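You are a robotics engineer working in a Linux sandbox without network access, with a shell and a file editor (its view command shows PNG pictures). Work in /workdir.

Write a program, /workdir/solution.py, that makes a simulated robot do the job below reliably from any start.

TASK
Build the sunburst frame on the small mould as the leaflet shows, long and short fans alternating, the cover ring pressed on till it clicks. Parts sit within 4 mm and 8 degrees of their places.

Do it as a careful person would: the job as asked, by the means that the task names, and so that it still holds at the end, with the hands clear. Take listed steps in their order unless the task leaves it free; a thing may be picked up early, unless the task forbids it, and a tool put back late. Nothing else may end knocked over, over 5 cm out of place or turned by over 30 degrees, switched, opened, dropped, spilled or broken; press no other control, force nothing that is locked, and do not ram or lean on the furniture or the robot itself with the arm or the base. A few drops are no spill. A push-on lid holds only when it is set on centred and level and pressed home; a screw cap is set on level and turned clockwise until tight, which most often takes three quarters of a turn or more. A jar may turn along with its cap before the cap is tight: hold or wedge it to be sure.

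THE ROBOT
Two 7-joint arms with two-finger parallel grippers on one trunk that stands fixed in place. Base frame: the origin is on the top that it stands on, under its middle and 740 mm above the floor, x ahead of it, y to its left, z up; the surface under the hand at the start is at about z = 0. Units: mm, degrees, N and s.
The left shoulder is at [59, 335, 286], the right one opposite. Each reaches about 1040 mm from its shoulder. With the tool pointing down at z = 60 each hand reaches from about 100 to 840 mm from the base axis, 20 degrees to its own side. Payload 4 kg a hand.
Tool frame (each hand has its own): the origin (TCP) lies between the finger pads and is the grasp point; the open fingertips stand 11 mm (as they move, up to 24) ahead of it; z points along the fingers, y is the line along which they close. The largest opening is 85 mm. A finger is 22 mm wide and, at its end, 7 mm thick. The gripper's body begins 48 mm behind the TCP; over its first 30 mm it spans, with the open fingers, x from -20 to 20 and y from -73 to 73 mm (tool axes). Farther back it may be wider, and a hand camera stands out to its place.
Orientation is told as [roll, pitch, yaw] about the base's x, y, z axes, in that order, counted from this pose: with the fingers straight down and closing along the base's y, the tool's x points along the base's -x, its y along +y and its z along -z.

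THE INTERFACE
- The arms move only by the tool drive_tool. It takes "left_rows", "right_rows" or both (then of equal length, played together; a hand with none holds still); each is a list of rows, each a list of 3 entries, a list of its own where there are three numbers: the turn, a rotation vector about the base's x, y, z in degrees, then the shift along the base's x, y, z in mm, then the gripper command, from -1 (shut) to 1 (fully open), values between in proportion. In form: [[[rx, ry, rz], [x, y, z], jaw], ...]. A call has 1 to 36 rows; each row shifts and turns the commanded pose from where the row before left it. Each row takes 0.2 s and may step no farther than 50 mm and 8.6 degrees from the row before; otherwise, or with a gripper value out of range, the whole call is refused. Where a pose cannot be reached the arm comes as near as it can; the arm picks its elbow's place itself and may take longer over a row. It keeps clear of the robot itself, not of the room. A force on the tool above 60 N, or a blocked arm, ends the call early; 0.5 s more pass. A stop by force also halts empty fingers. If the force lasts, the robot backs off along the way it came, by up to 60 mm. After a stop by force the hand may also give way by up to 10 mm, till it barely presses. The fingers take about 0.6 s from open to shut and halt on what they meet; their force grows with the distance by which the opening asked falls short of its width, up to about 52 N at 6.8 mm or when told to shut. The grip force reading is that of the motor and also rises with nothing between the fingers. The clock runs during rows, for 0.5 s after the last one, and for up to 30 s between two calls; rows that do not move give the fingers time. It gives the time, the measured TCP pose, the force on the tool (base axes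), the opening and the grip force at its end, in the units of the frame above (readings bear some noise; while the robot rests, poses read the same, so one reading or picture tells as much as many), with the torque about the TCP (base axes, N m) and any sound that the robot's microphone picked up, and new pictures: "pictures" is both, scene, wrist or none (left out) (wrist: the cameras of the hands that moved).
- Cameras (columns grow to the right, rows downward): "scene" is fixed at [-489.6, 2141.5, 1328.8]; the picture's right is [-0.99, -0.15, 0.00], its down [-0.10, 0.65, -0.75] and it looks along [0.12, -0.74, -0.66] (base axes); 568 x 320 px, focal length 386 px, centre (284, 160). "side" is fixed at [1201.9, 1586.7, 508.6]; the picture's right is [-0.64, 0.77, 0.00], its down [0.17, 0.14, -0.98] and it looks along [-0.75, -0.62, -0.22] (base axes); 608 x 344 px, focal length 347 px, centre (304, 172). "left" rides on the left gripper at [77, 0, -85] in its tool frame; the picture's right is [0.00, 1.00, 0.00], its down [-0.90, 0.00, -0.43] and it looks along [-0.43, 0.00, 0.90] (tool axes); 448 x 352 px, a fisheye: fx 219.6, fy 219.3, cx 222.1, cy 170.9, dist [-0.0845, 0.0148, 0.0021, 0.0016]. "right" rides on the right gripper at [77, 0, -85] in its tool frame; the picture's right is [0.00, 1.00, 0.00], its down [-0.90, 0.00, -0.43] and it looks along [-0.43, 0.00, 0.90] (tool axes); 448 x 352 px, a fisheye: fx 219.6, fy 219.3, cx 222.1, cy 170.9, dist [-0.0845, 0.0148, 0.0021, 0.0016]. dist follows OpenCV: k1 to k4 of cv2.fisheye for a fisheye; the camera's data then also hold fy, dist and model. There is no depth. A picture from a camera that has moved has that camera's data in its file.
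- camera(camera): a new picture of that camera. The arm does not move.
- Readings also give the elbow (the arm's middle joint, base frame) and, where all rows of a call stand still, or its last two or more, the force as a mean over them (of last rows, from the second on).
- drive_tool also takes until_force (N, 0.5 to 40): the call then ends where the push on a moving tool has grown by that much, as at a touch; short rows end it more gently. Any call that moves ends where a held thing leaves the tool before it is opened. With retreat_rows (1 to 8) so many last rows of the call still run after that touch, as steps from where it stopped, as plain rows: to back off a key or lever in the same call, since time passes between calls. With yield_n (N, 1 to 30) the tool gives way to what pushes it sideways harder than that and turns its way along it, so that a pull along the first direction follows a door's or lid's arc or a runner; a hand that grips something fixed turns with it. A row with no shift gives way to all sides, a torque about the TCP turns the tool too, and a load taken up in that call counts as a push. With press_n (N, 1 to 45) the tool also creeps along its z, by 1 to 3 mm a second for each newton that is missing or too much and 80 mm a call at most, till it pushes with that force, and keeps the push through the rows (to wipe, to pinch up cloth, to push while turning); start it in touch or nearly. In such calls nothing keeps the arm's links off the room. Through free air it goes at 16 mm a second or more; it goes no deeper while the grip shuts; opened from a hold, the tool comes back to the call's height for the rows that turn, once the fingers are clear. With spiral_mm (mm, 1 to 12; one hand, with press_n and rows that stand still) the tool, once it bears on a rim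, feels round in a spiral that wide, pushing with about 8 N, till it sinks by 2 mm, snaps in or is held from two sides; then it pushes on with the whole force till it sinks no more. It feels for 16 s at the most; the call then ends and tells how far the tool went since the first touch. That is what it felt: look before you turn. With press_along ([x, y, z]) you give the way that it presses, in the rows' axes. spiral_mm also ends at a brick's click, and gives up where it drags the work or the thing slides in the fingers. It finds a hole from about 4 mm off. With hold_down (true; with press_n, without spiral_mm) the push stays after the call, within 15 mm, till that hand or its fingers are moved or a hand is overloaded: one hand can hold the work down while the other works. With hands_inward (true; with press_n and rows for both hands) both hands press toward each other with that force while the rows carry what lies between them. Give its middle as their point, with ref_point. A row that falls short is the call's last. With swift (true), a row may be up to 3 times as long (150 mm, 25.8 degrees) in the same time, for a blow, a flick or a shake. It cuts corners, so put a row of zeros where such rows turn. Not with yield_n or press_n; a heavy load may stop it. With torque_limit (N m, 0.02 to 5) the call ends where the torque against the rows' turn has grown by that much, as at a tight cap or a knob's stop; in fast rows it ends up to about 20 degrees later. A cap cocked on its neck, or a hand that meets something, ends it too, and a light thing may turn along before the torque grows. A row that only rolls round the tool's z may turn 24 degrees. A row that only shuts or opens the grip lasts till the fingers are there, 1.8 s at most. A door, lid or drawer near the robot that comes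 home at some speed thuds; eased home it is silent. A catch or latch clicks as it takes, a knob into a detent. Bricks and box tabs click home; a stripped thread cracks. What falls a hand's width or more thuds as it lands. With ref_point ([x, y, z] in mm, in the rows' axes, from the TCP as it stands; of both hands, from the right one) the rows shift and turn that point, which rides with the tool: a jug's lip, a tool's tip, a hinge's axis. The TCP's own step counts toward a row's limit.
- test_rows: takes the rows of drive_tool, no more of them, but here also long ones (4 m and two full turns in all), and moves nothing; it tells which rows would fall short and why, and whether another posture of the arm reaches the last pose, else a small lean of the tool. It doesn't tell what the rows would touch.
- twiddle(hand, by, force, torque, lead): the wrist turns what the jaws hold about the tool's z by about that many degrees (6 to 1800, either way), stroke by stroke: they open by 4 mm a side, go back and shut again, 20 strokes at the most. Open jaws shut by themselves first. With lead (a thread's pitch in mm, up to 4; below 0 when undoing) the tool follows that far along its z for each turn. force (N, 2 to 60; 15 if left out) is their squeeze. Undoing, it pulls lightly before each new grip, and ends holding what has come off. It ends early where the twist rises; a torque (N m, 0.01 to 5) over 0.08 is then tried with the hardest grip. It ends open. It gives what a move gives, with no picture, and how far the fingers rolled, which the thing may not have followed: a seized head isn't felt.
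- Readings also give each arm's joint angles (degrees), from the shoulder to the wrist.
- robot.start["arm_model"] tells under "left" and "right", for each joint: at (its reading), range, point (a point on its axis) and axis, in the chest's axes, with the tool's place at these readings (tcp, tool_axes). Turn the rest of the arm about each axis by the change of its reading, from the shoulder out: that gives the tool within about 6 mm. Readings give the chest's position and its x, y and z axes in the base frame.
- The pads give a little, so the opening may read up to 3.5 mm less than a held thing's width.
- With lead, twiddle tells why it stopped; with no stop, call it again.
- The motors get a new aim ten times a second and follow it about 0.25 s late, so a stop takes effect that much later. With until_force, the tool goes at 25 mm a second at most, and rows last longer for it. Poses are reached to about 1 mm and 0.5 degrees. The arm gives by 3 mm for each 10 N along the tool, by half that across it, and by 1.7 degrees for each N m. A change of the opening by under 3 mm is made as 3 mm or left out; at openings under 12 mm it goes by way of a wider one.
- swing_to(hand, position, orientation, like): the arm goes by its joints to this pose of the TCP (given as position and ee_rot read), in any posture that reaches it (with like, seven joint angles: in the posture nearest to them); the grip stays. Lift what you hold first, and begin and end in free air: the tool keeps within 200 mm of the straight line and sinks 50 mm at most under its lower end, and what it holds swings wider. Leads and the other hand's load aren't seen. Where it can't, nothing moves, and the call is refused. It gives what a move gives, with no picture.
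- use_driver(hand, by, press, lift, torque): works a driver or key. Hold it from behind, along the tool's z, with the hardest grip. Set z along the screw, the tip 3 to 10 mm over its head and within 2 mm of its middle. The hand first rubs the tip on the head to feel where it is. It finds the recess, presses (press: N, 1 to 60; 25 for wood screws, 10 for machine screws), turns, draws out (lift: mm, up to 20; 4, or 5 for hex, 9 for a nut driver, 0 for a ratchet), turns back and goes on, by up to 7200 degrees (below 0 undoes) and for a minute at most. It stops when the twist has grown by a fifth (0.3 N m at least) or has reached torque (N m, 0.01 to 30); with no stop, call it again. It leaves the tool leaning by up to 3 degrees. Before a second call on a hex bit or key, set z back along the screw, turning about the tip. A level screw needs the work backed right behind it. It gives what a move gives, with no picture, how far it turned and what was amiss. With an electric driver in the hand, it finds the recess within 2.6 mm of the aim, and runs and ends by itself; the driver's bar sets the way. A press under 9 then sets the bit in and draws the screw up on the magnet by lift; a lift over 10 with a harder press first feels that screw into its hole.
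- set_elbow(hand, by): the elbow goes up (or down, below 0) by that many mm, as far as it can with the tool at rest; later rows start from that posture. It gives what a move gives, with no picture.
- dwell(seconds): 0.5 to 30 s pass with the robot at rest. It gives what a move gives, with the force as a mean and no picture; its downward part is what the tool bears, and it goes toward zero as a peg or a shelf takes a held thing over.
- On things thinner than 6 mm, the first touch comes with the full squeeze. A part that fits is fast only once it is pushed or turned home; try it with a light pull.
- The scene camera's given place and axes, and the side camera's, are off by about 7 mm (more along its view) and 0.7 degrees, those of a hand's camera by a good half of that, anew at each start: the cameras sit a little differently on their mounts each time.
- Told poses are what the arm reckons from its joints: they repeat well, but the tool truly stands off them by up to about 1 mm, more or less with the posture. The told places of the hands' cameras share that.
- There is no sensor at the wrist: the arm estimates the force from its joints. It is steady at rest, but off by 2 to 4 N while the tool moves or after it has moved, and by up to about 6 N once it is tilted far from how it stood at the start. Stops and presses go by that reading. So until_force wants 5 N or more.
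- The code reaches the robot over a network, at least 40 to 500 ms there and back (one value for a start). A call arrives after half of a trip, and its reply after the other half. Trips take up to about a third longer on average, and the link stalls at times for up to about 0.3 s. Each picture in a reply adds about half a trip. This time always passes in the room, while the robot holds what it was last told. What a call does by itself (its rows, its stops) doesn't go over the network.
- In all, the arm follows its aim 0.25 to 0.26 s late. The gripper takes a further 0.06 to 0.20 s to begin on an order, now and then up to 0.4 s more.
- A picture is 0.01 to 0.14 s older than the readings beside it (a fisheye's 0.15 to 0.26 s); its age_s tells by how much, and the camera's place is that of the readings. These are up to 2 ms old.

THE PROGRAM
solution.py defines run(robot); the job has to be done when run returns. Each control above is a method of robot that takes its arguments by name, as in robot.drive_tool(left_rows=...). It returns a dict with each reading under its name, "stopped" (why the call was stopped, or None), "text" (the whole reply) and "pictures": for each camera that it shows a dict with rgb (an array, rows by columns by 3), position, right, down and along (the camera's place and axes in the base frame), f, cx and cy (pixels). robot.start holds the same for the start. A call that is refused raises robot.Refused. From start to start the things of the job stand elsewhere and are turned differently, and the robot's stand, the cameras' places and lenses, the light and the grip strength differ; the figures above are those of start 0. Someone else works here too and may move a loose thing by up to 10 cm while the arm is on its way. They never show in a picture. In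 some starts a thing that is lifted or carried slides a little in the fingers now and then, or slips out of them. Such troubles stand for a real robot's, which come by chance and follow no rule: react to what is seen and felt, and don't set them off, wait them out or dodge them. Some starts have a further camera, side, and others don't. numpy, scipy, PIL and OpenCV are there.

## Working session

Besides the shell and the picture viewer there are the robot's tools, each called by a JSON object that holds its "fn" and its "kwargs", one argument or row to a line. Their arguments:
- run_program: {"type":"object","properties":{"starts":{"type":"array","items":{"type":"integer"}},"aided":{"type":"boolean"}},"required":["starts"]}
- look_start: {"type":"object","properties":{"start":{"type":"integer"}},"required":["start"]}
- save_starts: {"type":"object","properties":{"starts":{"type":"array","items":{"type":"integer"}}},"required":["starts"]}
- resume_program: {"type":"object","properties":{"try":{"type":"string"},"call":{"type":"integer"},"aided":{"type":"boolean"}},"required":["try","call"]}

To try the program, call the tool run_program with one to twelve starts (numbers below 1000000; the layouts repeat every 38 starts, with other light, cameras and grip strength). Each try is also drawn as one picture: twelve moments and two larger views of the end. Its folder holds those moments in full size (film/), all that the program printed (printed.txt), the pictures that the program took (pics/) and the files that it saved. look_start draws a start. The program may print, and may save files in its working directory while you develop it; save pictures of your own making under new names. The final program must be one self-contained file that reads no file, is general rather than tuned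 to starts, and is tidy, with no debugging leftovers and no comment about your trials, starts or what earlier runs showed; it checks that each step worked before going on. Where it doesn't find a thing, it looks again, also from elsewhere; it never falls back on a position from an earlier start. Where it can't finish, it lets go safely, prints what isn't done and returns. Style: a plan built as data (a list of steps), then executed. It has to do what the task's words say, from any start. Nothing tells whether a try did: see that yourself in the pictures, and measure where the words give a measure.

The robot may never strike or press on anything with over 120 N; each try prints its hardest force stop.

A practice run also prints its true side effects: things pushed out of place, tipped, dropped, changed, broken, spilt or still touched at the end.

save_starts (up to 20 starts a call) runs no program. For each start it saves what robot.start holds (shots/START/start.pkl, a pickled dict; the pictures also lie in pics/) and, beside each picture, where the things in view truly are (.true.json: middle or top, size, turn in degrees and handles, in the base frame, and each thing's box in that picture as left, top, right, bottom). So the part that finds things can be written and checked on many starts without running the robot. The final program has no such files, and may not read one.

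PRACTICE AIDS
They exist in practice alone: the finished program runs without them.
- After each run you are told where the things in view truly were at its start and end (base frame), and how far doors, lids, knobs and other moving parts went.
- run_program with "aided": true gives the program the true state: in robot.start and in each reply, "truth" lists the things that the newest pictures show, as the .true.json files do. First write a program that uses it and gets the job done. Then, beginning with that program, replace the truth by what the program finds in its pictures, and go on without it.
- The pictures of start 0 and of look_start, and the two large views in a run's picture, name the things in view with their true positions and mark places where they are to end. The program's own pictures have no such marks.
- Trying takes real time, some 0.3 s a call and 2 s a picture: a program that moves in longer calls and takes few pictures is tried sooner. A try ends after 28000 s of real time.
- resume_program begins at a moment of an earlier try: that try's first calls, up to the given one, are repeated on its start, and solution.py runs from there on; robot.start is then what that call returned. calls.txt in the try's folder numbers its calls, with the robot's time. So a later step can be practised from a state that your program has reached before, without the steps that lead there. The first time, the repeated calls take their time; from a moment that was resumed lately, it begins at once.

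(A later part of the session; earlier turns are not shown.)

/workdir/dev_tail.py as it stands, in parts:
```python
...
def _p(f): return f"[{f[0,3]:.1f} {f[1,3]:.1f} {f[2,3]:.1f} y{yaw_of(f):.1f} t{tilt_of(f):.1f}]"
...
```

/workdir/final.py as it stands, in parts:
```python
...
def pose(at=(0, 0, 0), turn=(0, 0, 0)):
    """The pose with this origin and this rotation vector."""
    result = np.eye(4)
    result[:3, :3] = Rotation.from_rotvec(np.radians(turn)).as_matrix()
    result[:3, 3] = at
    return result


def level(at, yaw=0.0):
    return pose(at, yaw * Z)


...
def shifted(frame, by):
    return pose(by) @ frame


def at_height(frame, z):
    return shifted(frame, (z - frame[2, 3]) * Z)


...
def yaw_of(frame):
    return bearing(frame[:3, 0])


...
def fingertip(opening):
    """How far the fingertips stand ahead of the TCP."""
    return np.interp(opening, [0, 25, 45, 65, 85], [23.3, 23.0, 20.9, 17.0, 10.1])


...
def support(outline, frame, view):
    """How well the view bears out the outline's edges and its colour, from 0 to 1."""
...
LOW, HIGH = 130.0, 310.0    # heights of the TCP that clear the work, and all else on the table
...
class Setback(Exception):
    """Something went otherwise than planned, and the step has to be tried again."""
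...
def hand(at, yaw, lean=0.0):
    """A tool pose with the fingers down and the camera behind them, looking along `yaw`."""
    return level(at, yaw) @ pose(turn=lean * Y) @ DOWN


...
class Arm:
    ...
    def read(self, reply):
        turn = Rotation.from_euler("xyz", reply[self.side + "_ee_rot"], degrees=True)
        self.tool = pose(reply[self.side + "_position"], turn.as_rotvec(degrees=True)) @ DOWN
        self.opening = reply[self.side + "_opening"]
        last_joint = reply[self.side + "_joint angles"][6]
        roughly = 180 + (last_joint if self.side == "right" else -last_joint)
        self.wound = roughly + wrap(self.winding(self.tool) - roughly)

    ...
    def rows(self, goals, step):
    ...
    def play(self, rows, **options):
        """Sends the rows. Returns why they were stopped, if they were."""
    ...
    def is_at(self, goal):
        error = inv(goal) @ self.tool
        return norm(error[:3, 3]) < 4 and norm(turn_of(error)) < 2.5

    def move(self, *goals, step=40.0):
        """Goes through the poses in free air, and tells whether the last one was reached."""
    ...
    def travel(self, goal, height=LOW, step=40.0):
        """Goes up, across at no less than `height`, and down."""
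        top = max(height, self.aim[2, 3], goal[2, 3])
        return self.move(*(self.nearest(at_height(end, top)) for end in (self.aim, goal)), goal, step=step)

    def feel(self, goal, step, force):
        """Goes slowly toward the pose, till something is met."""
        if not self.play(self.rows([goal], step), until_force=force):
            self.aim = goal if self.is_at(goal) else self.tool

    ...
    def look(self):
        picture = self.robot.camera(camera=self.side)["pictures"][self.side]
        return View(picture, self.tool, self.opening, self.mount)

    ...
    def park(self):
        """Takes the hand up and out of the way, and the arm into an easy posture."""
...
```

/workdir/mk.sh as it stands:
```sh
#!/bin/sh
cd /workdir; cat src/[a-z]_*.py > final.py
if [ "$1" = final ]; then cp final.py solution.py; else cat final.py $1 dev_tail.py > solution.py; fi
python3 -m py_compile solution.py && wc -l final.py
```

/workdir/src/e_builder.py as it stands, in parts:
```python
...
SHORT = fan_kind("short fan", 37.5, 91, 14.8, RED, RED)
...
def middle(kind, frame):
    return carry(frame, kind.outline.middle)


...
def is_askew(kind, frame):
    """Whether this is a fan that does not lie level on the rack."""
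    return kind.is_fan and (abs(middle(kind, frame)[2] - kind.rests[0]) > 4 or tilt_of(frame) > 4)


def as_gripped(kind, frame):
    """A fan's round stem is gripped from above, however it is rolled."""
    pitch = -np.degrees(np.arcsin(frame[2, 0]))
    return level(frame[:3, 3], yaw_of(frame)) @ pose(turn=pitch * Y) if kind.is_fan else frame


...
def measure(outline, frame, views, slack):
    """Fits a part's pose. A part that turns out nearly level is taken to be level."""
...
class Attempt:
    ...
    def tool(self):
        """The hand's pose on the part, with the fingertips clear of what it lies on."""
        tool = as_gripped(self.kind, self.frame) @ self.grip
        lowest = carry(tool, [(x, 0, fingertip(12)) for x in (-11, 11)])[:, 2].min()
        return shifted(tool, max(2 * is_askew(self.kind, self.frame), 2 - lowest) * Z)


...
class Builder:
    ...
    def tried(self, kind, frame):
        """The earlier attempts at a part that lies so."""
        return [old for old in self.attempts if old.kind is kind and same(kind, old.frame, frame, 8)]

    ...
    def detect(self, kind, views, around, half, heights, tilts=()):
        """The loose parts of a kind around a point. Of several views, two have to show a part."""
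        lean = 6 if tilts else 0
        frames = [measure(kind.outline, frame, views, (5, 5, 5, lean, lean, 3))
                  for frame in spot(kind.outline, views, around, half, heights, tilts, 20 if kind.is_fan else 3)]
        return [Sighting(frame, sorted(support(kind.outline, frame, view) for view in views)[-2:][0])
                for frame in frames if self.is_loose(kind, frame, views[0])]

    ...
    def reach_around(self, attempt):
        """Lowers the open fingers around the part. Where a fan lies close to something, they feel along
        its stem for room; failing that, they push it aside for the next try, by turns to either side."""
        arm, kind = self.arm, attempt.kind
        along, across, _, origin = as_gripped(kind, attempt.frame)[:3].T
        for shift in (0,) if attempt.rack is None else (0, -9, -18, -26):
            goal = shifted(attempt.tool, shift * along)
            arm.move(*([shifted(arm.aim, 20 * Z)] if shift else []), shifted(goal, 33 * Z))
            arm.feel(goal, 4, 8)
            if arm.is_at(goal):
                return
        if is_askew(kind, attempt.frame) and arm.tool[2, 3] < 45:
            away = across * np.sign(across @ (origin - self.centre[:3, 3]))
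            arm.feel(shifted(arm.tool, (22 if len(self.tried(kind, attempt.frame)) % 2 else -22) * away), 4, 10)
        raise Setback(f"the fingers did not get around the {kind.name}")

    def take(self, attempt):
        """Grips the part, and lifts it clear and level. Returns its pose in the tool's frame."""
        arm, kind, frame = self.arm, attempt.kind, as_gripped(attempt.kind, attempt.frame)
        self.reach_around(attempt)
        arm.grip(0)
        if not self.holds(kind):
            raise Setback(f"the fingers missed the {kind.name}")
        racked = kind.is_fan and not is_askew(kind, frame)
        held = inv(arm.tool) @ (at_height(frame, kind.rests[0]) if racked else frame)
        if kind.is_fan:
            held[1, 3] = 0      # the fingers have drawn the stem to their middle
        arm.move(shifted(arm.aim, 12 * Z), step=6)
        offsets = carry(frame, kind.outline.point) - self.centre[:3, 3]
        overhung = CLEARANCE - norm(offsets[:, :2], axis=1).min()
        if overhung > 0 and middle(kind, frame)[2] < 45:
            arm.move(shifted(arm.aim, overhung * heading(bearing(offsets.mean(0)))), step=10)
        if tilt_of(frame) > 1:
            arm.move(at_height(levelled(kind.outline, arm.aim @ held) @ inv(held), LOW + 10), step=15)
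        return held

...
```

View /workdir/v/a.png

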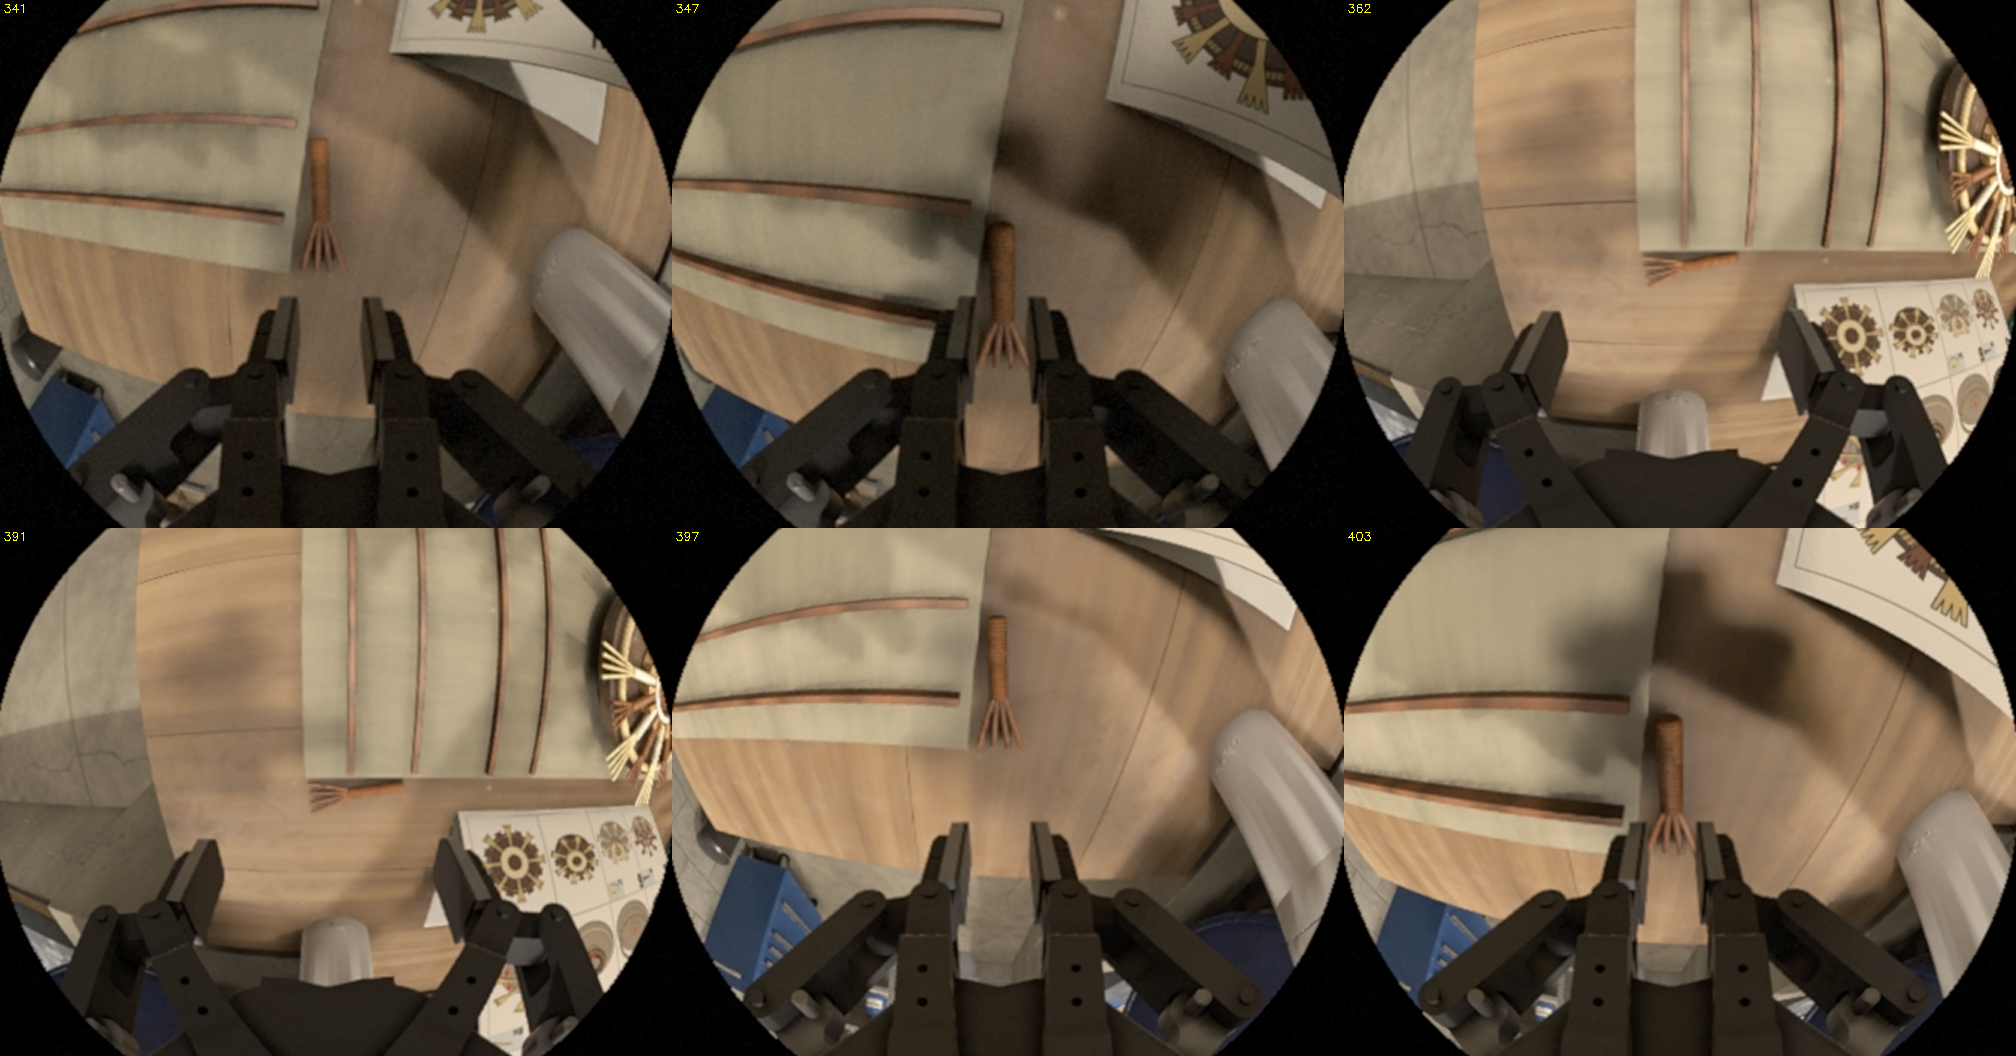

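```bash
cd /workdir && for d in runs/019_* runs/02[01]_*; do if grep -q "did not get around" $d/log.txt && [ $d != runs/021_start185 ]; then echo "=== $d"; awk '/^take /{buf=""} {buf=buf"\n"$0} /\*\* setback the fingers did not get around/{print buf; f=1} f&&/^take /{print "NEXT " $0; f=0}' $d/log.txt | grep -v ' n[23] \[' | cut -c1-125; fi; done; grep -h '^mount' runs/021_start185/log.txt
```

```text
=== runs/019_start156

take short fan [407.9 413.1 15.7 y-113.3 t8.7] [37.5 0.0 15.2 y180.0 t0.0] 4
  #347 t664 l n9 until_force=8 [393.3, 376.3, 38.5] [0.0, 8.7, -113.3] Fz -0.2 op 19.2 stopped in row 8 (left hand): the forc
  #349 t668 l n9 until_force=8 [395.6, 385.5, 34.5] [0.0, 8.7, -113.3] Fz -0.5 op 19.2 stopped in row 9 (left hand): the forc
  #351 t672 l n9 until_force=8 [399.1, 393.2, 34.4] [0.0, 8.6, -113.2] Fz 0.7 op 19.2 stopped in row 9 (left hand): the force
  #353 t676 l n9 until_force=8 [402.3, 400.7, 34.7] [0.0, 8.6, -113.3] Fz -0.8 op 19.2 stopped in row 9 (left hand): the forc
  #354 t678 l n6 until_force=10 [382.2, 408.9, 34.8] [0.0, 8.7, -113.2] Fz -0.7 op 19.2  
  ** setback the fingers did not get around the short fan
NEXT take short fan [389.9 419.6 5.2 y-103.7 t10.9] [37.5 0.0 15.2 y180.0 t0.0] 4
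=== runs/021_start178

take short fan [395.3 289.4 6.7 y92.4 t0.0] [37.5 0.0 15.2 y180.0 t0.0] 3
  #351 t661 l n9 until_force=8 [393.8, 327.1, 32.9] [-0.2, 0.1, 92.5] Fz 1.2 op 19.2 stopped in row 9 (left hand): the force 
  #353 t665 l n9 until_force=8 [394.3, 318.0, 36.8] [0.1, -0.1, 92.2] Fz 2.2 op 19.2 stopped in row 8 (left hand): the force 
  #355 t668 l n9 until_force=8 [393.8, 308.5, 36.9] [0.1, -0.1, 92.8] Fz 2.3 op 19.2 stopped in row 8 (left hand): the force 
  #357 t672 l n9 until_force=8 [395.0, 300.9, 36.9] [-0.1, -0.1, 92.2] Fz 1.6 op 19.2 stopped in row 8 (left hand): the force
  #358 t674 l n6 until_force=10 [373.2, 299.8, 36.9] [-0.2, -0.1, 92.2] Fz 0.7 op 19.2  
  ** setback the fingers did not get around the short fan
NEXT take short fan [379.7 380.4 5.8 y-82.0 t14.6] [37.5 0.0 15.2 y180.0 t0.0] 3
=== runs/021_start179

take short fan [392.0 305.4 5.7 y97.2 t6.4] [37.5 0.0 15.2 y180.0 t0.0] 2
  #347 t634 l n9 until_force=8 [387.1, 341.9, 31.0] [-0.2, 0.4, 97.1] Fz 0.7 op 19.2 stopped in row 9 (left hand): the force 
  #349 t638 l n9 until_force=8 [389.2, 334.2, 33.0] [0.3, 0.1, 97.1] Fz 1.4 op 19.2 stopped in row 9 (left hand): the force o
  #351 t642 l n9 until_force=8 [389.4, 325.1, 33.0] [0.0, 0.6, 97.2] Fz 1.0 op 19.2 stopped in row 9 (left hand): the force o
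  #353 t646 l n9 until_force=8 [389.7, 316.7, 32.7] [-0.3, 0.4, 97.3] Fz 1.4 op 19.2 stopped in row 9 (left hand): the force 
  #354 t648 l n6 until_force=10 [368.8, 313.4, 32.8] [-0.3, 0.4, 97.3] Fz 0.2 op 19.2  
  ** setback the fingers did not get around the short fan
NEXT take short fan [371.6 304.0 6.2 y87.9 t5.3] [37.5 0.0 15.2 y180.0 t0.0] 2
=== runs/021_start183

take short fan [433.1 330.7 14.0 y-169.5 t18.2] [37.5 0.0 15.2 y180.0 t0.0] 2
  #380 t740 l n9 until_force=8 [396.3, 322.9, 40.1] [-0.1, -0.3, -169.6] Fz -0.9 op 19.7 stopped in row 9 (left hand): the fo
  #382 t744 l n9 until_force=8 [405.1, 326.5, 39.7] [-0.1, -0.3, -169.7] Fz -0.4 op 19.7 stopped in row 8 (left hand): the fo
  #384 t748 l n9 until_force=8 [414.7, 327.1, 40.0] [-0.1, -0.3, -169.2] Fz -1.0 op 19.7 stopped in row 9 (left hand): the fo
  #386 t752 l n9 until_force=8 [421.5, 328.0, 39.6] [0.3, -0.2, -169.7] Fz 0.7 op 19.7 stopped in row 9 (left hand): the forc
  #387 t754 l n6 until_force=10 [417.5, 349.2, 39.1] [0.5, -0.1, -169.7] Fz -2.2 op 19.7  
  ** setback the fingers did not get around the short fan
NEXT take short fan [427.6 351.0 14.0 y-158.9 t18.5] [37.5 0.0 15.2 y180.0 t0.0] 2
mount left [ 0.95 -0.22 -2.84] [0.042 0.663 0.451] [454.5 -69.7 57.0 y0.0 t0.0] 0.92 0.96 0.84 0.84 0.92 0.81
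mount right [ 0.29 -1.08  2.18] [-0.29   0.495 -0.185] [453.4 -69.7 57.0 y0.0 t0.0] 0.82 0.87 0.80 0.85 0.93 0.95
```

```bash
cd /workdir && cp -r src src_old5 && cat > x_push.py <<'E'

def run(robot):
    b = Builder(robot)
    arm = b.arms['right']
    arm.mount = pose((0.29, -1.08, 2.18), (-0.29, 0.495, -0.185))
    b.arms['left'].park(); arm.park()
    arm.jaws = 19
    goal = hand((294.7, 272.2, 25.5), 99.3)
    arm.travel(shifted(goal, 35 * Z), HIGH)
    v = arm.look()
    f = measure(SHORT.outline, level((296.5, 263.7, 5), 99.3), [v], (3, 3, 1, 3, 3, 3))
    print(_p(f), support(SHORT.outline, f, v))
    arm.feel(goal, 4, 8)
    print(_p(arm.tool))
E
./mk.sh x_push.py
```

```text
1145 final.py
```

{"fn": "run_program", "kwargs": {
  "starts": [185]
}}

```text
start 185: the program ran to its end; ended at 26 s after 7 calls; force stops 0; side effects: sb board is still touched; picture: runs/022_start185/film.png
truly, at the start (base frame, mm): outer hoop middle [428.0, -392.0, 15.0], turned 90.0 degrees; slotted ring middle [428.0, -392.0, 18.0], turned 90.0 degrees; long ray fan middle [627.0, 166.0, 22.0], turned 90.0 degrees; long ray fan middle [585.0, 166.0, 22.0], turned 90.0 degrees; long ray fan middle [543.0, 166.0, 22.0], turned 90.0 degrees; long ray fan middle [501.0, 166.0, 22.0], turned 90.0 degrees; long ray fan middle [459.0, 166.0, 22.0], turned 90.0 degrees; long ray fan middle [417.0, 166.0, 22.0], turned 90.0 degrees; long ray fan middle [375.0, 166.0, 22.0], turned 90.0 degrees; long ray fan middle [333.0, 166.0, 22.0], turned 90.0 degrees; short ray fan middle [627.0, 296.0, 22.0], turned 90.0 degrees; short ray fan middle [585.0, 296.0, 22.0], turned 90.0 degrees; short ray fan middle [543.0, 296.0, 22.0], turned 90.0 degrees;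 short ray fan middle [501.0, 296.0, 22.0], turned 90.0 degrees; short ray fan middle [459.0, 296.0, 22.0], turned 90.0 degrees; short ray fan middle [417.0, 296.0, 22.0], turned 90.0 degrees
truly, at the end (base frame, mm): outer hoop middle [428.0, -392.0, 15.0], turned 90.0 degrees; slotted ring middle [428.0, -392.0, 18.0], turned 90.0 degrees; long ray fan middle [627.0, 166.0, 22.0], turned 90.0 degrees; long ray fan middle [585.0, 166.0, 22.0], turned 90.0 degrees; long ray fan middle [543.0, 166.0, 22.0], turned 90.0 degrees; long ray fan middle [501.0, 166.0, 22.0], turned 90.0 degrees; long ray fan middle [459.0, 166.0, 22.0], turned 90.0 degrees; long ray fan middle [417.0, 166.0, 22.0], turned 90.0 degrees; long ray fan middle [375.0, 166.0, 22.0], turned 90.0 degrees; long ray fan middle [333.0, 166.0, 22.0], turned 90.0 degrees; short ray fan middle [627.0, 296.0, 22.0], turned 90.0 degrees; short ray fan middle [585.0, 296.0, 22.0], turned 90.0 degrees; short ray fan middle [543.0, 296.0, 22.0], turned 90.0 degrees; short ray fan middle [501.0, 296.0, 22.0], turned 90.0 degrees; short ray fan middle [459.0, 296.0, 22.0], turned 90.0 degrees; short ray fan middle [417.0, 296.0, 22.0], turned 90.0 degrees
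[297.1 263.6 5.1 y99.3 t0.0] 0.6244997998398398
[295.1 273.1 32.4 y-81.0 t0.3]
```

```bash
cd /workdir && cat > x_push.py <<'E'

def run(robot):
    b = Builder(robot)
    arm = b.arms['right']
    arm.mount = pose((0.29, -1.08, 2.18), (-0.29, 0.495, -0.185))
    arm.jaws = 19
    f = level((297, 263.6, 5.5), 99.3)
    def see(f):
        arm.move(at_height(arm.aim, 60))
        arm.travel(shifted(f @ SHORT.grips[0], 35 * Z), 0)
        v = arm.look()
        s = max(b.detect(SHORT, [v], middle(SHORT, f), 50, (5.5,)), key=lambda s: s.worth)
        print('  fan', _p(s.frame), round(s.worth, 2)); return level(s.frame[:3, 3] * [1, 1, 0] + 5.5 * Z, yaw_of(s.frame))
    f = see(f)
    for x, lean, force in ((12, 0, 10), (12, 0, 20), (37, 0, 20), (12, 16, 20), (26, 8, 15), (12, 0, 15)):
        g = hand((x, 0, 11 * abs(np.sin(np.radians(lean))) - 3.5), 0, lean) @ pose(-fingertip(12) * Z)
        goal = f @ g
        away = f[:3, 1]
        arm.move(shifted(goal, 33 * Z)); arm.feel(goal, 4, 8)
        print('down', x, lean, force, _p(arm.tool), _p(goal))
        stop = arm.play(arm.rows([shifted(goal, 22 * away)], 4), until_force=force)
        print('  pushed', _p(arm.tool), stop and stop[:20])
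        f = see(f)
        # back against the mat
        goal = level(f[:3, 3], 92) @ hand((20, 0, -2.5), 0) @ pose(-fingertip(12) * Z)
        goal = shifted(goal, 16 * away)
        arm.move(shifted(goal, 33 * Z)); arm.feel(goal, 4, 8)
        goal[0, 3] = 285
        arm.feel(goal, 4, 10)
        print('  back', _p(arm.tool))
        f = see(f)
E
./mk.sh x_push.py
```

```text
1145 final.py
```

{"fn": "resume_program", "kwargs": {
  "try": "022_start185",
  "call": 7
}}

```text
start 185: the program ran to its end; ended at 134 s after 75 calls; force stops 0; side effects: none; picture: runs/023_start185/film.png
truly, at the start (base frame, mm): outer hoop middle [428.0, -392.0, 15.0], turned 90.0 degrees; slotted ring middle [428.0, -392.0, 18.0], turned 90.0 degrees; long ray fan middle [627.0, 166.0, 22.0], turned 90.0 degrees; long ray fan middle [585.0, 166.0, 22.0], turned 90.0 degrees; long ray fan middle [543.0, 166.0, 22.0], turned 90.0 degrees; long ray fan middle [501.0, 166.0, 22.0], turned 90.0 degrees; long ray fan middle [459.0, 166.0, 22.0], turned 90.0 degrees; long ray fan middle [417.0, 166.0, 22.0], turned 90.0 degrees; long ray fan middle [375.0, 166.0, 22.0], turned 90.0 degrees; long ray fan middle [333.0, 166.0, 22.0], turned 90.0 degrees; short ray fan middle [627.0, 296.0, 22.0], turned 90.0 degrees; short ray fan middle [585.0, 296.0, 22.0], turned 90.0 degrees; short ray fan middle [543.0, 296.0, 22.0], turned 90.0 degrees; short ray fan middle [501.0, 296.0, 22.0], turned 90.0 degrees; short ray fan middle [459.0, 296.0, 22.0], turned 90.0 degrees; short ray fan middle [417.0, 296.0, 22.0], turned 90.0 degrees
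truly, at the end (base frame, mm): outer hoop middle [428.0, -392.0, 15.0], turned 90.0 degrees; slotted ring middle [428.0, -392.0, 18.0], turned 90.0 degrees; long ray fan middle [627.0, 166.0, 22.0], turned 90.0 degrees; long ray fan middle [585.0, 166.0, 22.0], turned 90.0 degrees; long ray fan middle [543.0, 166.0, 22.0], turned 90.0 degrees; long ray fan middle [501.0, 166.0, 22.0], turned 90.0 degrees; long ray fan middle [459.0, 166.0, 22.0], turned 90.0 degrees; long ray fan middle [417.0, 166.0, 22.0], turned 90.0 degrees; long ray fan middle [375.0, 166.0, 22.0], turned 90.0 degrees; long ray fan middle [333.0, 166.0, 22.0], turned 90.0 degrees; short ray fan middle [627.0, 296.0, 22.0], turned 90.0 degrees; short ray fan middle [585.0, 296.0, 22.0], turned 90.0 degrees; short ray fan middle [543.0, 296.0, 22.0], turned 90.0 degrees; short ray fan middle [501.0, 296.0, 22.0], turned 90.0 degrees; short ray fan middle [459.0, 296.0, 22.0], turned 90.0 degrees; short ray fan middle [417.0, 296.0, 22.0], turned 90.0 degrees
  fan [296.2 264.9 6.0 y98.7 t0.0] 0.79
down 12 0 10 [294.8 276.0 32.4 y-81.0 t0.2] [294.4 276.7 25.2 y-81.3 t0.0]
  pushed [272.1 273.8 25.0 y-81.5 t0.1] None
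  fan [270.3 264.9 4.7 y81.4 t0.0] 0.79
  back [285.6 282.9 28.5 y-88.3 t0.1]
  fan [283.8 262.4 6.7 y90.8 t0.0] 0.69
down 12 0 20 [283.8 274.7 26.4 y-89.0 t0.3] [283.6 274.4 25.2 y-89.2 t0.0]
  pushed [261.5 274.1 25.1 y-89.0 t0.3] None
  fan [258.4 268.5 5.2 y70.7 t0.0] 0.83
  back [284.7 288.1 28.2 y-87.7 t0.1]
  fan [282.1 265.1 4.8 y89.1 t0.0] 0.7
down 37 0 20 [282.6 302.0 24.6 y-90.9 t0.3] [282.7 302.1 25.2 y-90.9 t0.0]
  pushed [260.8 302.8 25.2 y-90.9 t0.2] None
  fan [265.1 261.0 5.1 y89.2 t0.0] 0.85
  back [282.9 282.6 30.3 y-87.8 t0.3]
  fan [282.4 266.1 7.0 y94.1 t0.0] 0.77
down 12 16 20 [281.4 284.4 27.5 y-86.0 t16.1] [281.1 284.4 27.3 y-85.9 t16.0]
  pushed [258.8 282.8 27.9 y-86.0 t16.0] None
  fan [254.3 269.6 4.1 y74.1 t0.0] 0.85
  back [284.2 289.1 28.0 y-88.1 t0.2]
  fan [297.3 264.5 8.2 y96.9 t0.0] 0.69
down 26 8 15 [294.1 293.6 33.7 y-83.3 t8.2] [293.8 293.5 26.5 y-83.1 t8.0]
  pushed [271.0 290.8 26.7 y-82.8 t7.8] None
  fan [268.1 265.3 6.6 y82.7 t0.0] 0.88
  back [284.1 283.9 28.8 y-87.9 t0.1]
  fan [282.5 263.1 5.7 y89.9 t0.0] 0.69
down 12 0 15 [282.6 274.8 24.8 y-89.9 t0.1] [282.5 275.1 25.2 y-90.1 t0.0]
  pushed [260.7 274.7 25.0 y-89.9 t0.2] None
  fan [256.1 268.4 4.1 y70.5 t0.0] 0.79
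  back [239.5 289.6 28.0 y-88.2 t0.3]
  fan [256.6 265.1 7.2 y71.2 t0.0] 0.76
```

```bash
cd /workdir && cat > x_push.py <<'E'

def run(robot):
    b = Builder(robot)
    arm = b.arms['right']
    arm.mount = pose((0.29, -1.08, 2.18), (-0.29, 0.495, -0.185))
    arm.jaws = 19
    f = level((297, 263.6, 5.5), 99.3)
    def see(f):
        arm.move(at_height(arm.aim, 60))
        arm.travel(shifted(f @ SHORT.grips[0], 35 * Z), 0)
        v = arm.look()
        s = max(b.detect(SHORT, [v], middle(SHORT, f), 50, (5.5,)), key=lambda s: s.worth)
        print('  fan', _p(s.frame), round(s.worth, 2)); return level(s.frame[:3, 3] * [1, 1, 0] + 5.5 * Z, yaw_of(s.frame))
    f = see(f)
    for x, lean, force in ((12, 0, 20), (37, 0, 20), (12, 16, 20), (26, 8, 15), (12, 0, 10)):
        goal = level(f[:3, 3], 94) @ hand((18, 0, -3.5), 0) @ pose(-fingertip(12) * Z)
        goal[0, 3] = f[0, 3] - 32
        arm.move(shifted(goal, 33 * Z)); arm.feel(goal, 4, 8)
        goal[0, 3] = 281
        arm.feel(goal, 2, 8)
        print('  back', _p(arm.tool))
        f = see(level((298, 264, 5.5), 95))
        g = hand((x, 0, 11 * abs(np.sin(np.radians(lean))) - 3.5), 0, lean) @ pose(-fingertip(12) * Z)
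        goal = f @ g
        away = f[:3, 1]
        arm.move(shifted(goal, 33 * Z)); arm.feel(goal, 4, 8)
        print('down', x, lean, force, _p(arm.tool), _p(goal))
        stop = arm.play(arm.rows([shifted(goal, 22 * away)], 4), until_force=force)
        print('  pushed', _p(arm.tool), stop and stop[:20])
        f = see(f)
E
./mk.sh x_push.py
```

```text
1145 final.py
```

{"fn": "resume_program", "kwargs": {
  "try": "022_start185",
  "call": 7
}}

```text
start 185: the program ran to its end; ended at 140 s after 67 calls; force stops 0; side effects: none; picture: runs/024_start185/film.png
truly, at the start (base frame, mm): outer hoop middle [428.0, -392.0, 15.0], turned 90.0 degrees; slotted ring middle [428.0, -392.0, 18.0], turned 90.0 degrees; long ray fan middle [627.0, 166.0, 22.0], turned 90.0 degrees; long ray fan middle [585.0, 166.0, 22.0], turned 90.0 degrees; long ray fan middle [543.0, 166.0, 22.0], turned 90.0 degrees; long ray fan middle [501.0, 166.0, 22.0], turned 90.0 degrees; long ray fan middle [459.0, 166.0, 22.0], turned 90.0 degrees; long ray fan middle [417.0, 166.0, 22.0], turned 90.0 degrees; long ray fan middle [375.0, 166.0, 22.0], turned 90.0 degrees; long ray fan middle [333.0, 166.0, 22.0], turned 90.0 degrees; short ray fan middle [627.0, 296.0, 22.0], turned 90.0 degrees; short ray fan middle [585.0, 296.0, 22.0], turned 90.0 degrees; short ray fan middle [543.0, 296.0, 22.0], turned 90.0 degrees; short ray fan middle [501.0, 296.0, 22.0], turned 90.0 degrees; short ray fan middle [459.0, 296.0, 22.0], turned 90.0 degrees; short ray fan middle [417.0, 296.0, 22.0], turned 90.0 degrees
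truly, at the end (base frame, mm): outer hoop middle [428.0, -392.0, 15.0], turned 90.0 degrees; slotted ring middle [428.0, -392.0, 18.0], turned 90.0 degrees; long ray fan middle [627.0, 166.0, 22.0], turned 90.0 degrees; long ray fan middle [585.0, 166.0, 22.0], turned 90.0 degrees; long ray fan middle [543.0, 166.0, 22.0], turned 90.0 degrees; long ray fan middle [501.0, 166.0, 22.0], turned 90.0 degrees; long ray fan middle [459.0, 166.0, 22.0], turned 90.0 degrees; long ray fan middle [417.0, 166.0, 22.0], turned 90.0 degrees; long ray fan middle [375.0, 166.0, 22.0], turned 90.0 degrees; long ray fan middle [333.0, 166.0, 22.0], turned 90.0 degrees; short ray fan middle [627.0, 296.0, 22.0], turned 90.0 degrees; short ray fan middle [585.0, 296.0, 22.0], turned 90.0 degrees; short ray fan middle [543.0, 296.0, 22.0], turned 90.0 degrees; short ray fan middle [501.0, 296.0, 22.0], turned 90.0 degrees; short ray fan middle [459.0, 296.0, 22.0], turned 90.0 degrees; short ray fan middle [417.0, 296.0, 22.0], turned 90.0 degrees
  fan [296.8 263.7 7.3 y99.2 t0.0] 0.77
  back [264.9 281.4 25.1 y-86.0 t0.1]
  fan [297.1 263.3 5.4 y100.0 t0.0] 0.75
down 12 0 20 [294.8 274.9 32.5 y-80.2 t0.1] [295.0 275.1 25.2 y-80.0 t0.0]
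  pushed [273.4 271.5 25.5 y-79.7 t0.1] None
  fan [272.0 265.6 5.2 y82.2 t0.0] 0.84
  back [240.0 283.7 25.1 y-85.9 t0.2]
  fan [272.0 263.5 6.9 y82.6 t0.0] 0.93
down 37 0 20 [276.8 300.0 24.9 y-97.5 t0.1] [276.7 300.1 25.2 y-97.4 t0.0]
  pushed [255.3 303.4 25.2 y-97.5 t0.1] None
  fan [253.8 266.2 8.7 y82.8 t0.0] 0.92
  back [221.6 284.0 25.1 y-85.9 t0.1]
  fan [252.5 264.3 4.5 y82.6 t0.0] 0.52
down 12 16 20 [254.6 281.8 27.2 y-97.3 t16.0] [254.9 282.5 27.3 y-97.4 t16.0]
  pushed [232.6 285.5 27.5 y-97.2 t15.9] None
  fan [225.3 275.2 5.5 y56.8 t0.0] 0.85
  back [193.2 292.7 25.2 y-86.1 t0.4]
  fan [227.5 275.0 6.4 y58.4 t0.0] 0.74
down 26 8 15 [242.8 300.6 25.4 y-121.2 t7.6] [242.8 299.9 26.5 y-121.6 t8.0]
  pushed [224.6 312.2 25.6 y-121.3 t8.0] None
  fan [205.8 292.5 7.6 y44.5 t0.0] 0.85
  back [282.3 310.2 25.5 y-86.1 t0.2]
  fan [206.5 296.1 3.6 y40.9 t0.0] 0.71
down 12 0 10 [216.6 304.7 25.8 y-139.0 t0.1] [215.6 304.0 25.2 y-139.1 t0.0]
  pushed [202.2 321.7 26.5 y-139.0 t0.1] None
  fan [192.2 318.5 5.5 y20.7 t0.0] 0.87
```

```bash
cd /workdir && sed -i 's/        goal\[0, 3\] = 281/        goal = goal.copy(); goal[0, 3] = 281/' x_push.py && ./mk.sh x_push.py
```

```text
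1145 final.py
```

{"fn": "resume_program", "kwargs": {
  "try": "022_start185",
  "call": 7
}}

```text
start 185: the program ran to its end; ended at 122 s after 63 calls; force stops 0; side effects: none; picture: runs/025_start185/film.png
truly, at the start (base frame, mm): outer hoop middle [428.0, -392.0, 15.0], turned 90.0 degrees; slotted ring middle [428.0, -392.0, 18.0], turned 90.0 degrees; long ray fan middle [627.0, 166.0, 22.0], turned 90.0 degrees; long ray fan middle [585.0, 166.0, 22.0], turned 90.0 degrees; long ray fan middle [543.0, 166.0, 22.0], turned 90.0 degrees; long ray fan middle [501.0, 166.0, 22.0], turned 90.0 degrees; long ray fan middle [459.0, 166.0, 22.0], turned 90.0 degrees; long ray fan middle [417.0, 166.0, 22.0], turned 90.0 degrees; long ray fan middle [375.0, 166.0, 22.0], turned 90.0 degrees; long ray fan middle [333.0, 166.0, 22.0], turned 90.0 degrees; short ray fan middle [627.0, 296.0, 22.0], turned 90.0 degrees; short ray fan middle [585.0, 296.0, 22.0], turned 90.0 degrees; short ray fan middle [543.0, 296.0, 22.0], turned 90.0 degrees; short ray fan middle [501.0, 296.0, 22.0], turned 90.0 degrees; short ray fan middle [459.0, 296.0, 22.0], turned 90.0 degrees; short ray fan middle [417.0, 296.0, 22.0], turned 90.0 degrees
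truly, at the end (base frame, mm): outer hoop middle [428.0, -392.0, 15.0], turned 90.0 degrees; slotted ring middle [428.0, -392.0, 18.0], turned 90.0 degrees; long ray fan middle [627.0, 166.0, 22.0], turned 90.0 degrees; long ray fan middle [585.0, 166.0, 22.0], turned 90.0 degrees; long ray fan middle [543.0, 166.0, 22.0], turned 90.0 degrees; long ray fan middle [501.0, 166.0, 22.0], turned 90.0 degrees; long ray fan middle [459.0, 166.0, 22.0], turned 90.0 degrees; long ray fan middle [417.0, 166.0, 22.0], turned 90.0 degrees; long ray fan middle [375.0, 166.0, 22.0], turned 90.0 degrees; long ray fan middle [333.0, 166.0, 22.0], turned 90.0 degrees; short ray fan middle [627.0, 296.0, 22.0], turned 90.0 degrees; short ray fan middle [585.0, 296.0, 22.0], turned 90.0 degrees; short ray fan middle [543.0, 296.0, 22.0], turned 90.0 degrees; short ray fan middle [501.0, 296.0, 22.0], turned 90.0 degrees; short ray fan middle [459.0, 296.0, 22.0], turned 90.0 degrees; short ray fan middle [417.0, 296.0, 22.0], turned 90.0 degrees
  fan [296.8 263.7 7.3 y99.2 t0.0] 0.77
  back [278.0 282.4 25.4 y-85.8 t0.4]
  fan [298.2 264.6 6.2 y95.4 t0.0] 0.68
down 12 0 20 [296.8 277.0 32.4 y-84.4 t0.2] [297.1 276.6 25.2 y-84.6 t0.0]
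  pushed [275.1 273.6 25.2 y-84.4 t0.3] None
  fan [274.2 266.2 4.6 y82.7 t0.0] 0.93
  back [271.2 284.1 25.5 y-86.2 t0.4]
  fan [298.5 264.0 7.1 y96.5 t0.0] 0.67
down 37 0 20 [294.4 301.6 32.4 y-83.6 t0.2] [294.3 300.7 25.2 y-83.5 t0.0]
  pushed [271.8 297.2 24.9 y-83.2 t0.2] None
  fan [281.4 261.2 3.9 y96.5 t0.0] 0.86
  back [278.5 279.7 25.4 y-85.8 t0.3]
  fan [295.1 268.8 6.3 y96.4 t0.0] 0.82
down 12 16 20 [291.5 285.7 34.7 y-83.7 t15.9] [293.1 287.1 27.3 y-83.6 t16.0]
  pushed [271.4 284.6 27.1 y-83.6 t15.9] None
  fan [268.7 271.3 4.6 y77.2 t0.0] 0.85
  back [277.3 292.0 29.2 y-85.7 t0.4]
  fan [296.9 267.5 5.9 y96.6 t0.0] 0.82
down 26 8 15 [297.4 301.0 41.0 y-83.6 t6.9] [293.6 296.5 26.5 y-83.4 t8.0]
  pushed [288.7 301.7 46.2 y-83.6 t6.1] stopped in row 5 (ri
  fan [297.2 264.7 6.1 y96.5 t0.0] 0.79
  back [278.8 284.0 26.3 y-85.7 t0.2]
  fan [298.9 265.7 7.0 y96.7 t0.0] 0.79
down 12 0 10 [297.5 277.2 32.4 y-83.4 t0.1] [297.5 277.7 25.2 y-83.3 t0.0]
  pushed [290.2 276.9 32.3 y-83.5 t0.6] stopped in row 5 (ri
  fan [284.6 268.8 4.2 y89.2 t0.0] 0.85
```

```bash
cd /workdir && python3 - <<'E'
import re
p='src/e_builder.py'; s=open(p).read()
old=s[s.index('        """Lowers the open fingers around the part.'):s.index('    def take(self, attempt):')]
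new='''        """Lowers the open fingers around the part. Where a fan lies close to something, they feel along its
        stem for room; failing that, they rake it aside for the next try: on the table, away from the mat."""
        arm, kind = self.arm, attempt.kind
        along, across, _, origin = as_gripped(kind, attempt.frame)[:3].T
        for shift in (0,) if attempt.rack is None else (0, -9, -18, -26):
            goal = shifted(attempt.tool, shift * along)
            arm.move(*([shifted(arm.aim, 20 * Z)] if shift else []), shifted(goal, 33 * Z))
            arm.feel(goal, 4, 8)
            if arm.is_at(goal):
                return
        if is_askew(kind, attempt.frame) and arm.tool[2, 3] < 45:
            outward = origin[2] < 11 or len(self.tried(kind, attempt.frame)) % 2
            away = across * np.sign(across @ (origin - self.centre[:3, 3]))
            arm.feel(shifted(goal, (22 if outward else -22) * away), 4, 20)
        raise Setback(f"the fingers did not get around the {kind.name}")

'''
open(p,'w').write(s.replace(old,new))
E
grep -n -B1 'not seated' runs/021_start180/log.txt | cut -c1-170 | head -40; grep -n 'track slotted\|track mould\|^mount' runs/021_start180/log.txt | cut -c1-100 | awk 'NR<=8 || NR%4==0'
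```

```text
524-   measure sits short fan [519.2 44.3 68.0 y23.3 t0.0] d [0. 0. 0.] [0. 0. 0.] sup 0.00 0.00 0.00
525:  !! not seated short fan 11
--
545-   measure sits long fan [532.5 28.7 68.5 y-2.7 t0.0] d [10.2  0.1  0.5] [ 0.   0.  -3.2] sup 0.37 0.35 0.00 0.39
546:  !! not seated long fan 10
--
553-   measure sits long fan [511.9 -8.1 65.8 y-47.4 t0.0] d [ 2.7 -1.9 -2.2] [ 0.   0.  -2.9] sup 0.96 0.00 0.90 0.96
554:  !! not seated long fan 8
--
758-   measure sits short fan [457.4 66.7 68.0 y113.6 t0.0] d [0. 0. 0.] [0. 0. 0.] sup 0.03 0.00 0.00
759:  !! not seated short fan 15
--
785-   measure sits long fan [508.4 59.5 67.1 y43.0 t0.0] d [ 2.3 -2.  -0.9] [ 0.   0.  -2.9] sup 0.91 0.91 0.00 0.93
786:  !! not seated long fan 12
--
873-   measure sits short fan [459.0 69.1 68.2 y113.9 t0.0] d [ 3.7 -0.3  0.2] [0.  0.  0.6] sup 0.91
874:  !! not seated short fan 15
--
878-   measure sits short fan [458.2 69.1 68.3 y113.3 t0.0] d [4.  0.1 0.3] [0.  0.  0.1] sup 0.86 0.94
879:  !! not seated short fan 15
--
883-   measure sits short fan [458.2 69.0 68.4 y113.3 t0.0] d [3.6 0.  0.4] [0.  0.  0.1] sup 0.86 0.91 0.88
884:  !! not seated short fan 15
--
892-   measure sits short fan [457.9 69.0 67.1 y113.1 t0.0] d [ 3.8  0.1 -0.9] [ 0.   0.  -0.2] sup 0.82 0.91 0.93
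893:  !! not seated short fan 15
30:mount left [1.3  0.9  3.15] [-0.146  0.108 -0.547] [477.6 24.9 57.0 y0.0 t0.0] 0.95 0.94 0.88 0.8
45:mount right [-3.89 -1.94 14.43] [-0.458 -0.176 -0.396] [476.4 24.5 57.0 y0.0 t0.0] 0.85 0.89 0.84
82:   measure track mould [476.6 24.2 57.0 y135.3 t0.0] d [-0.3  0.1  0. ] [0. 0. 0.] sup 0.92
109:   measure track mould [477.6 24.0 57.0 y135.3 t0.0] d [-0.8 -0.6  0. ] [0. 0. 0.] sup 0.52
111:   measure track slotted ring [476.8 24.5 57.0 y135.5 t0.0] d [ 0.  -0.4  0. ] [0.  0.  0.2] sup
128:   measure track slotted ring [476.9 24.5 57.0 y135.6 t0.0] d [-0. -0.  0.] [0.  0.  0.1] sup 0.
138:   measure track slotted ring [477.1 24.3 57.0 y135.6 t0.0] d [-0.3 -0.   0. ] [ 0.  0. -0.] sup
156:   measure track slotted ring [476.6 24.6 57.0 y135.6 t0.0] d [0.5 0.1 0. ] [0. 0. 0.] sup 0.87
219:   measure track slotted ring [477.8 24.7 57.0 y135.3 t0.0] d [-0.2 -0.5  0. ] [ 0.  0. -0.] sup
275:   measure track slotted ring [477.9 25.7 57.0 y135.5 t0.0] d [ 0.4 -1.   0. ] [0.  0.  0.2] sup
336:   measure track slotted ring [477.3 25.5 57.0 y135.6 t0.0] d [0.1 0.2 0. ] [ 0.  0. -0.] sup 0.
396:   measure track slotted ring [477.6 24.7 57.0 y135.6 t0.0] d [-0.2  0.1  0. ] [ 0.  0. -0.] sup
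452:   measure track slotted ring [477.5 25.4 57.0 y135.4 t0.0] d [ 0.3 -0.8  0. ] [0. 0. 0.] sup 0.
508:   measure track slotted ring [477.6 26.3 57.0 y135.8 t0.0] d [-0.  -0.4  0. ] [0.  0.  0.1] sup
540:   measure track slotted ring [477.0 24.9 57.0 y135.5 t0.0] d [-0.   0.4  0. ] [ 0.   0.  -0.2] 
662:   measure track slotted ring [476.7 25.8 57.0 y135.7 t0.0] d [0.2 1.1 0. ] [ 0.   0.  -0.2] sup
718:   measure track slotted ring [476.3 24.9 57.0 y136.1 t0.0] d [-1.   0.5  0. ] [0. 0. 0.] sup 0.
768:   measure track slotted ring [476.1 25.3 57.0 y136.1 t0.0] d [0. 0. 0.] [ 0.  0. -0.] sup 0.97
844:   measure track slotted ring [476.8 26.2 57.0 y135.9 t0.0] d [-0.4  0.3  0. ] [ 0.   0.  -0.2] 
882:   measure track slotted ring [477.5 24.0 57.0 y135.8 t0.0] d [ 0.3 -0.   0. ] [0. 0. 0.] sup 0.
955:   measure track slotted ring [477.6 23.7 57.0 y135.7 t0.0] d [-0.4 -0.1  0. ] [ 0.   0.  -0.1] 
1015:   measure track slotted ring [479.5 24.4 57.0 y135.6 t0.0] d [-1.  -2.2  0. ] [0. 0. 0.] sup 0
```

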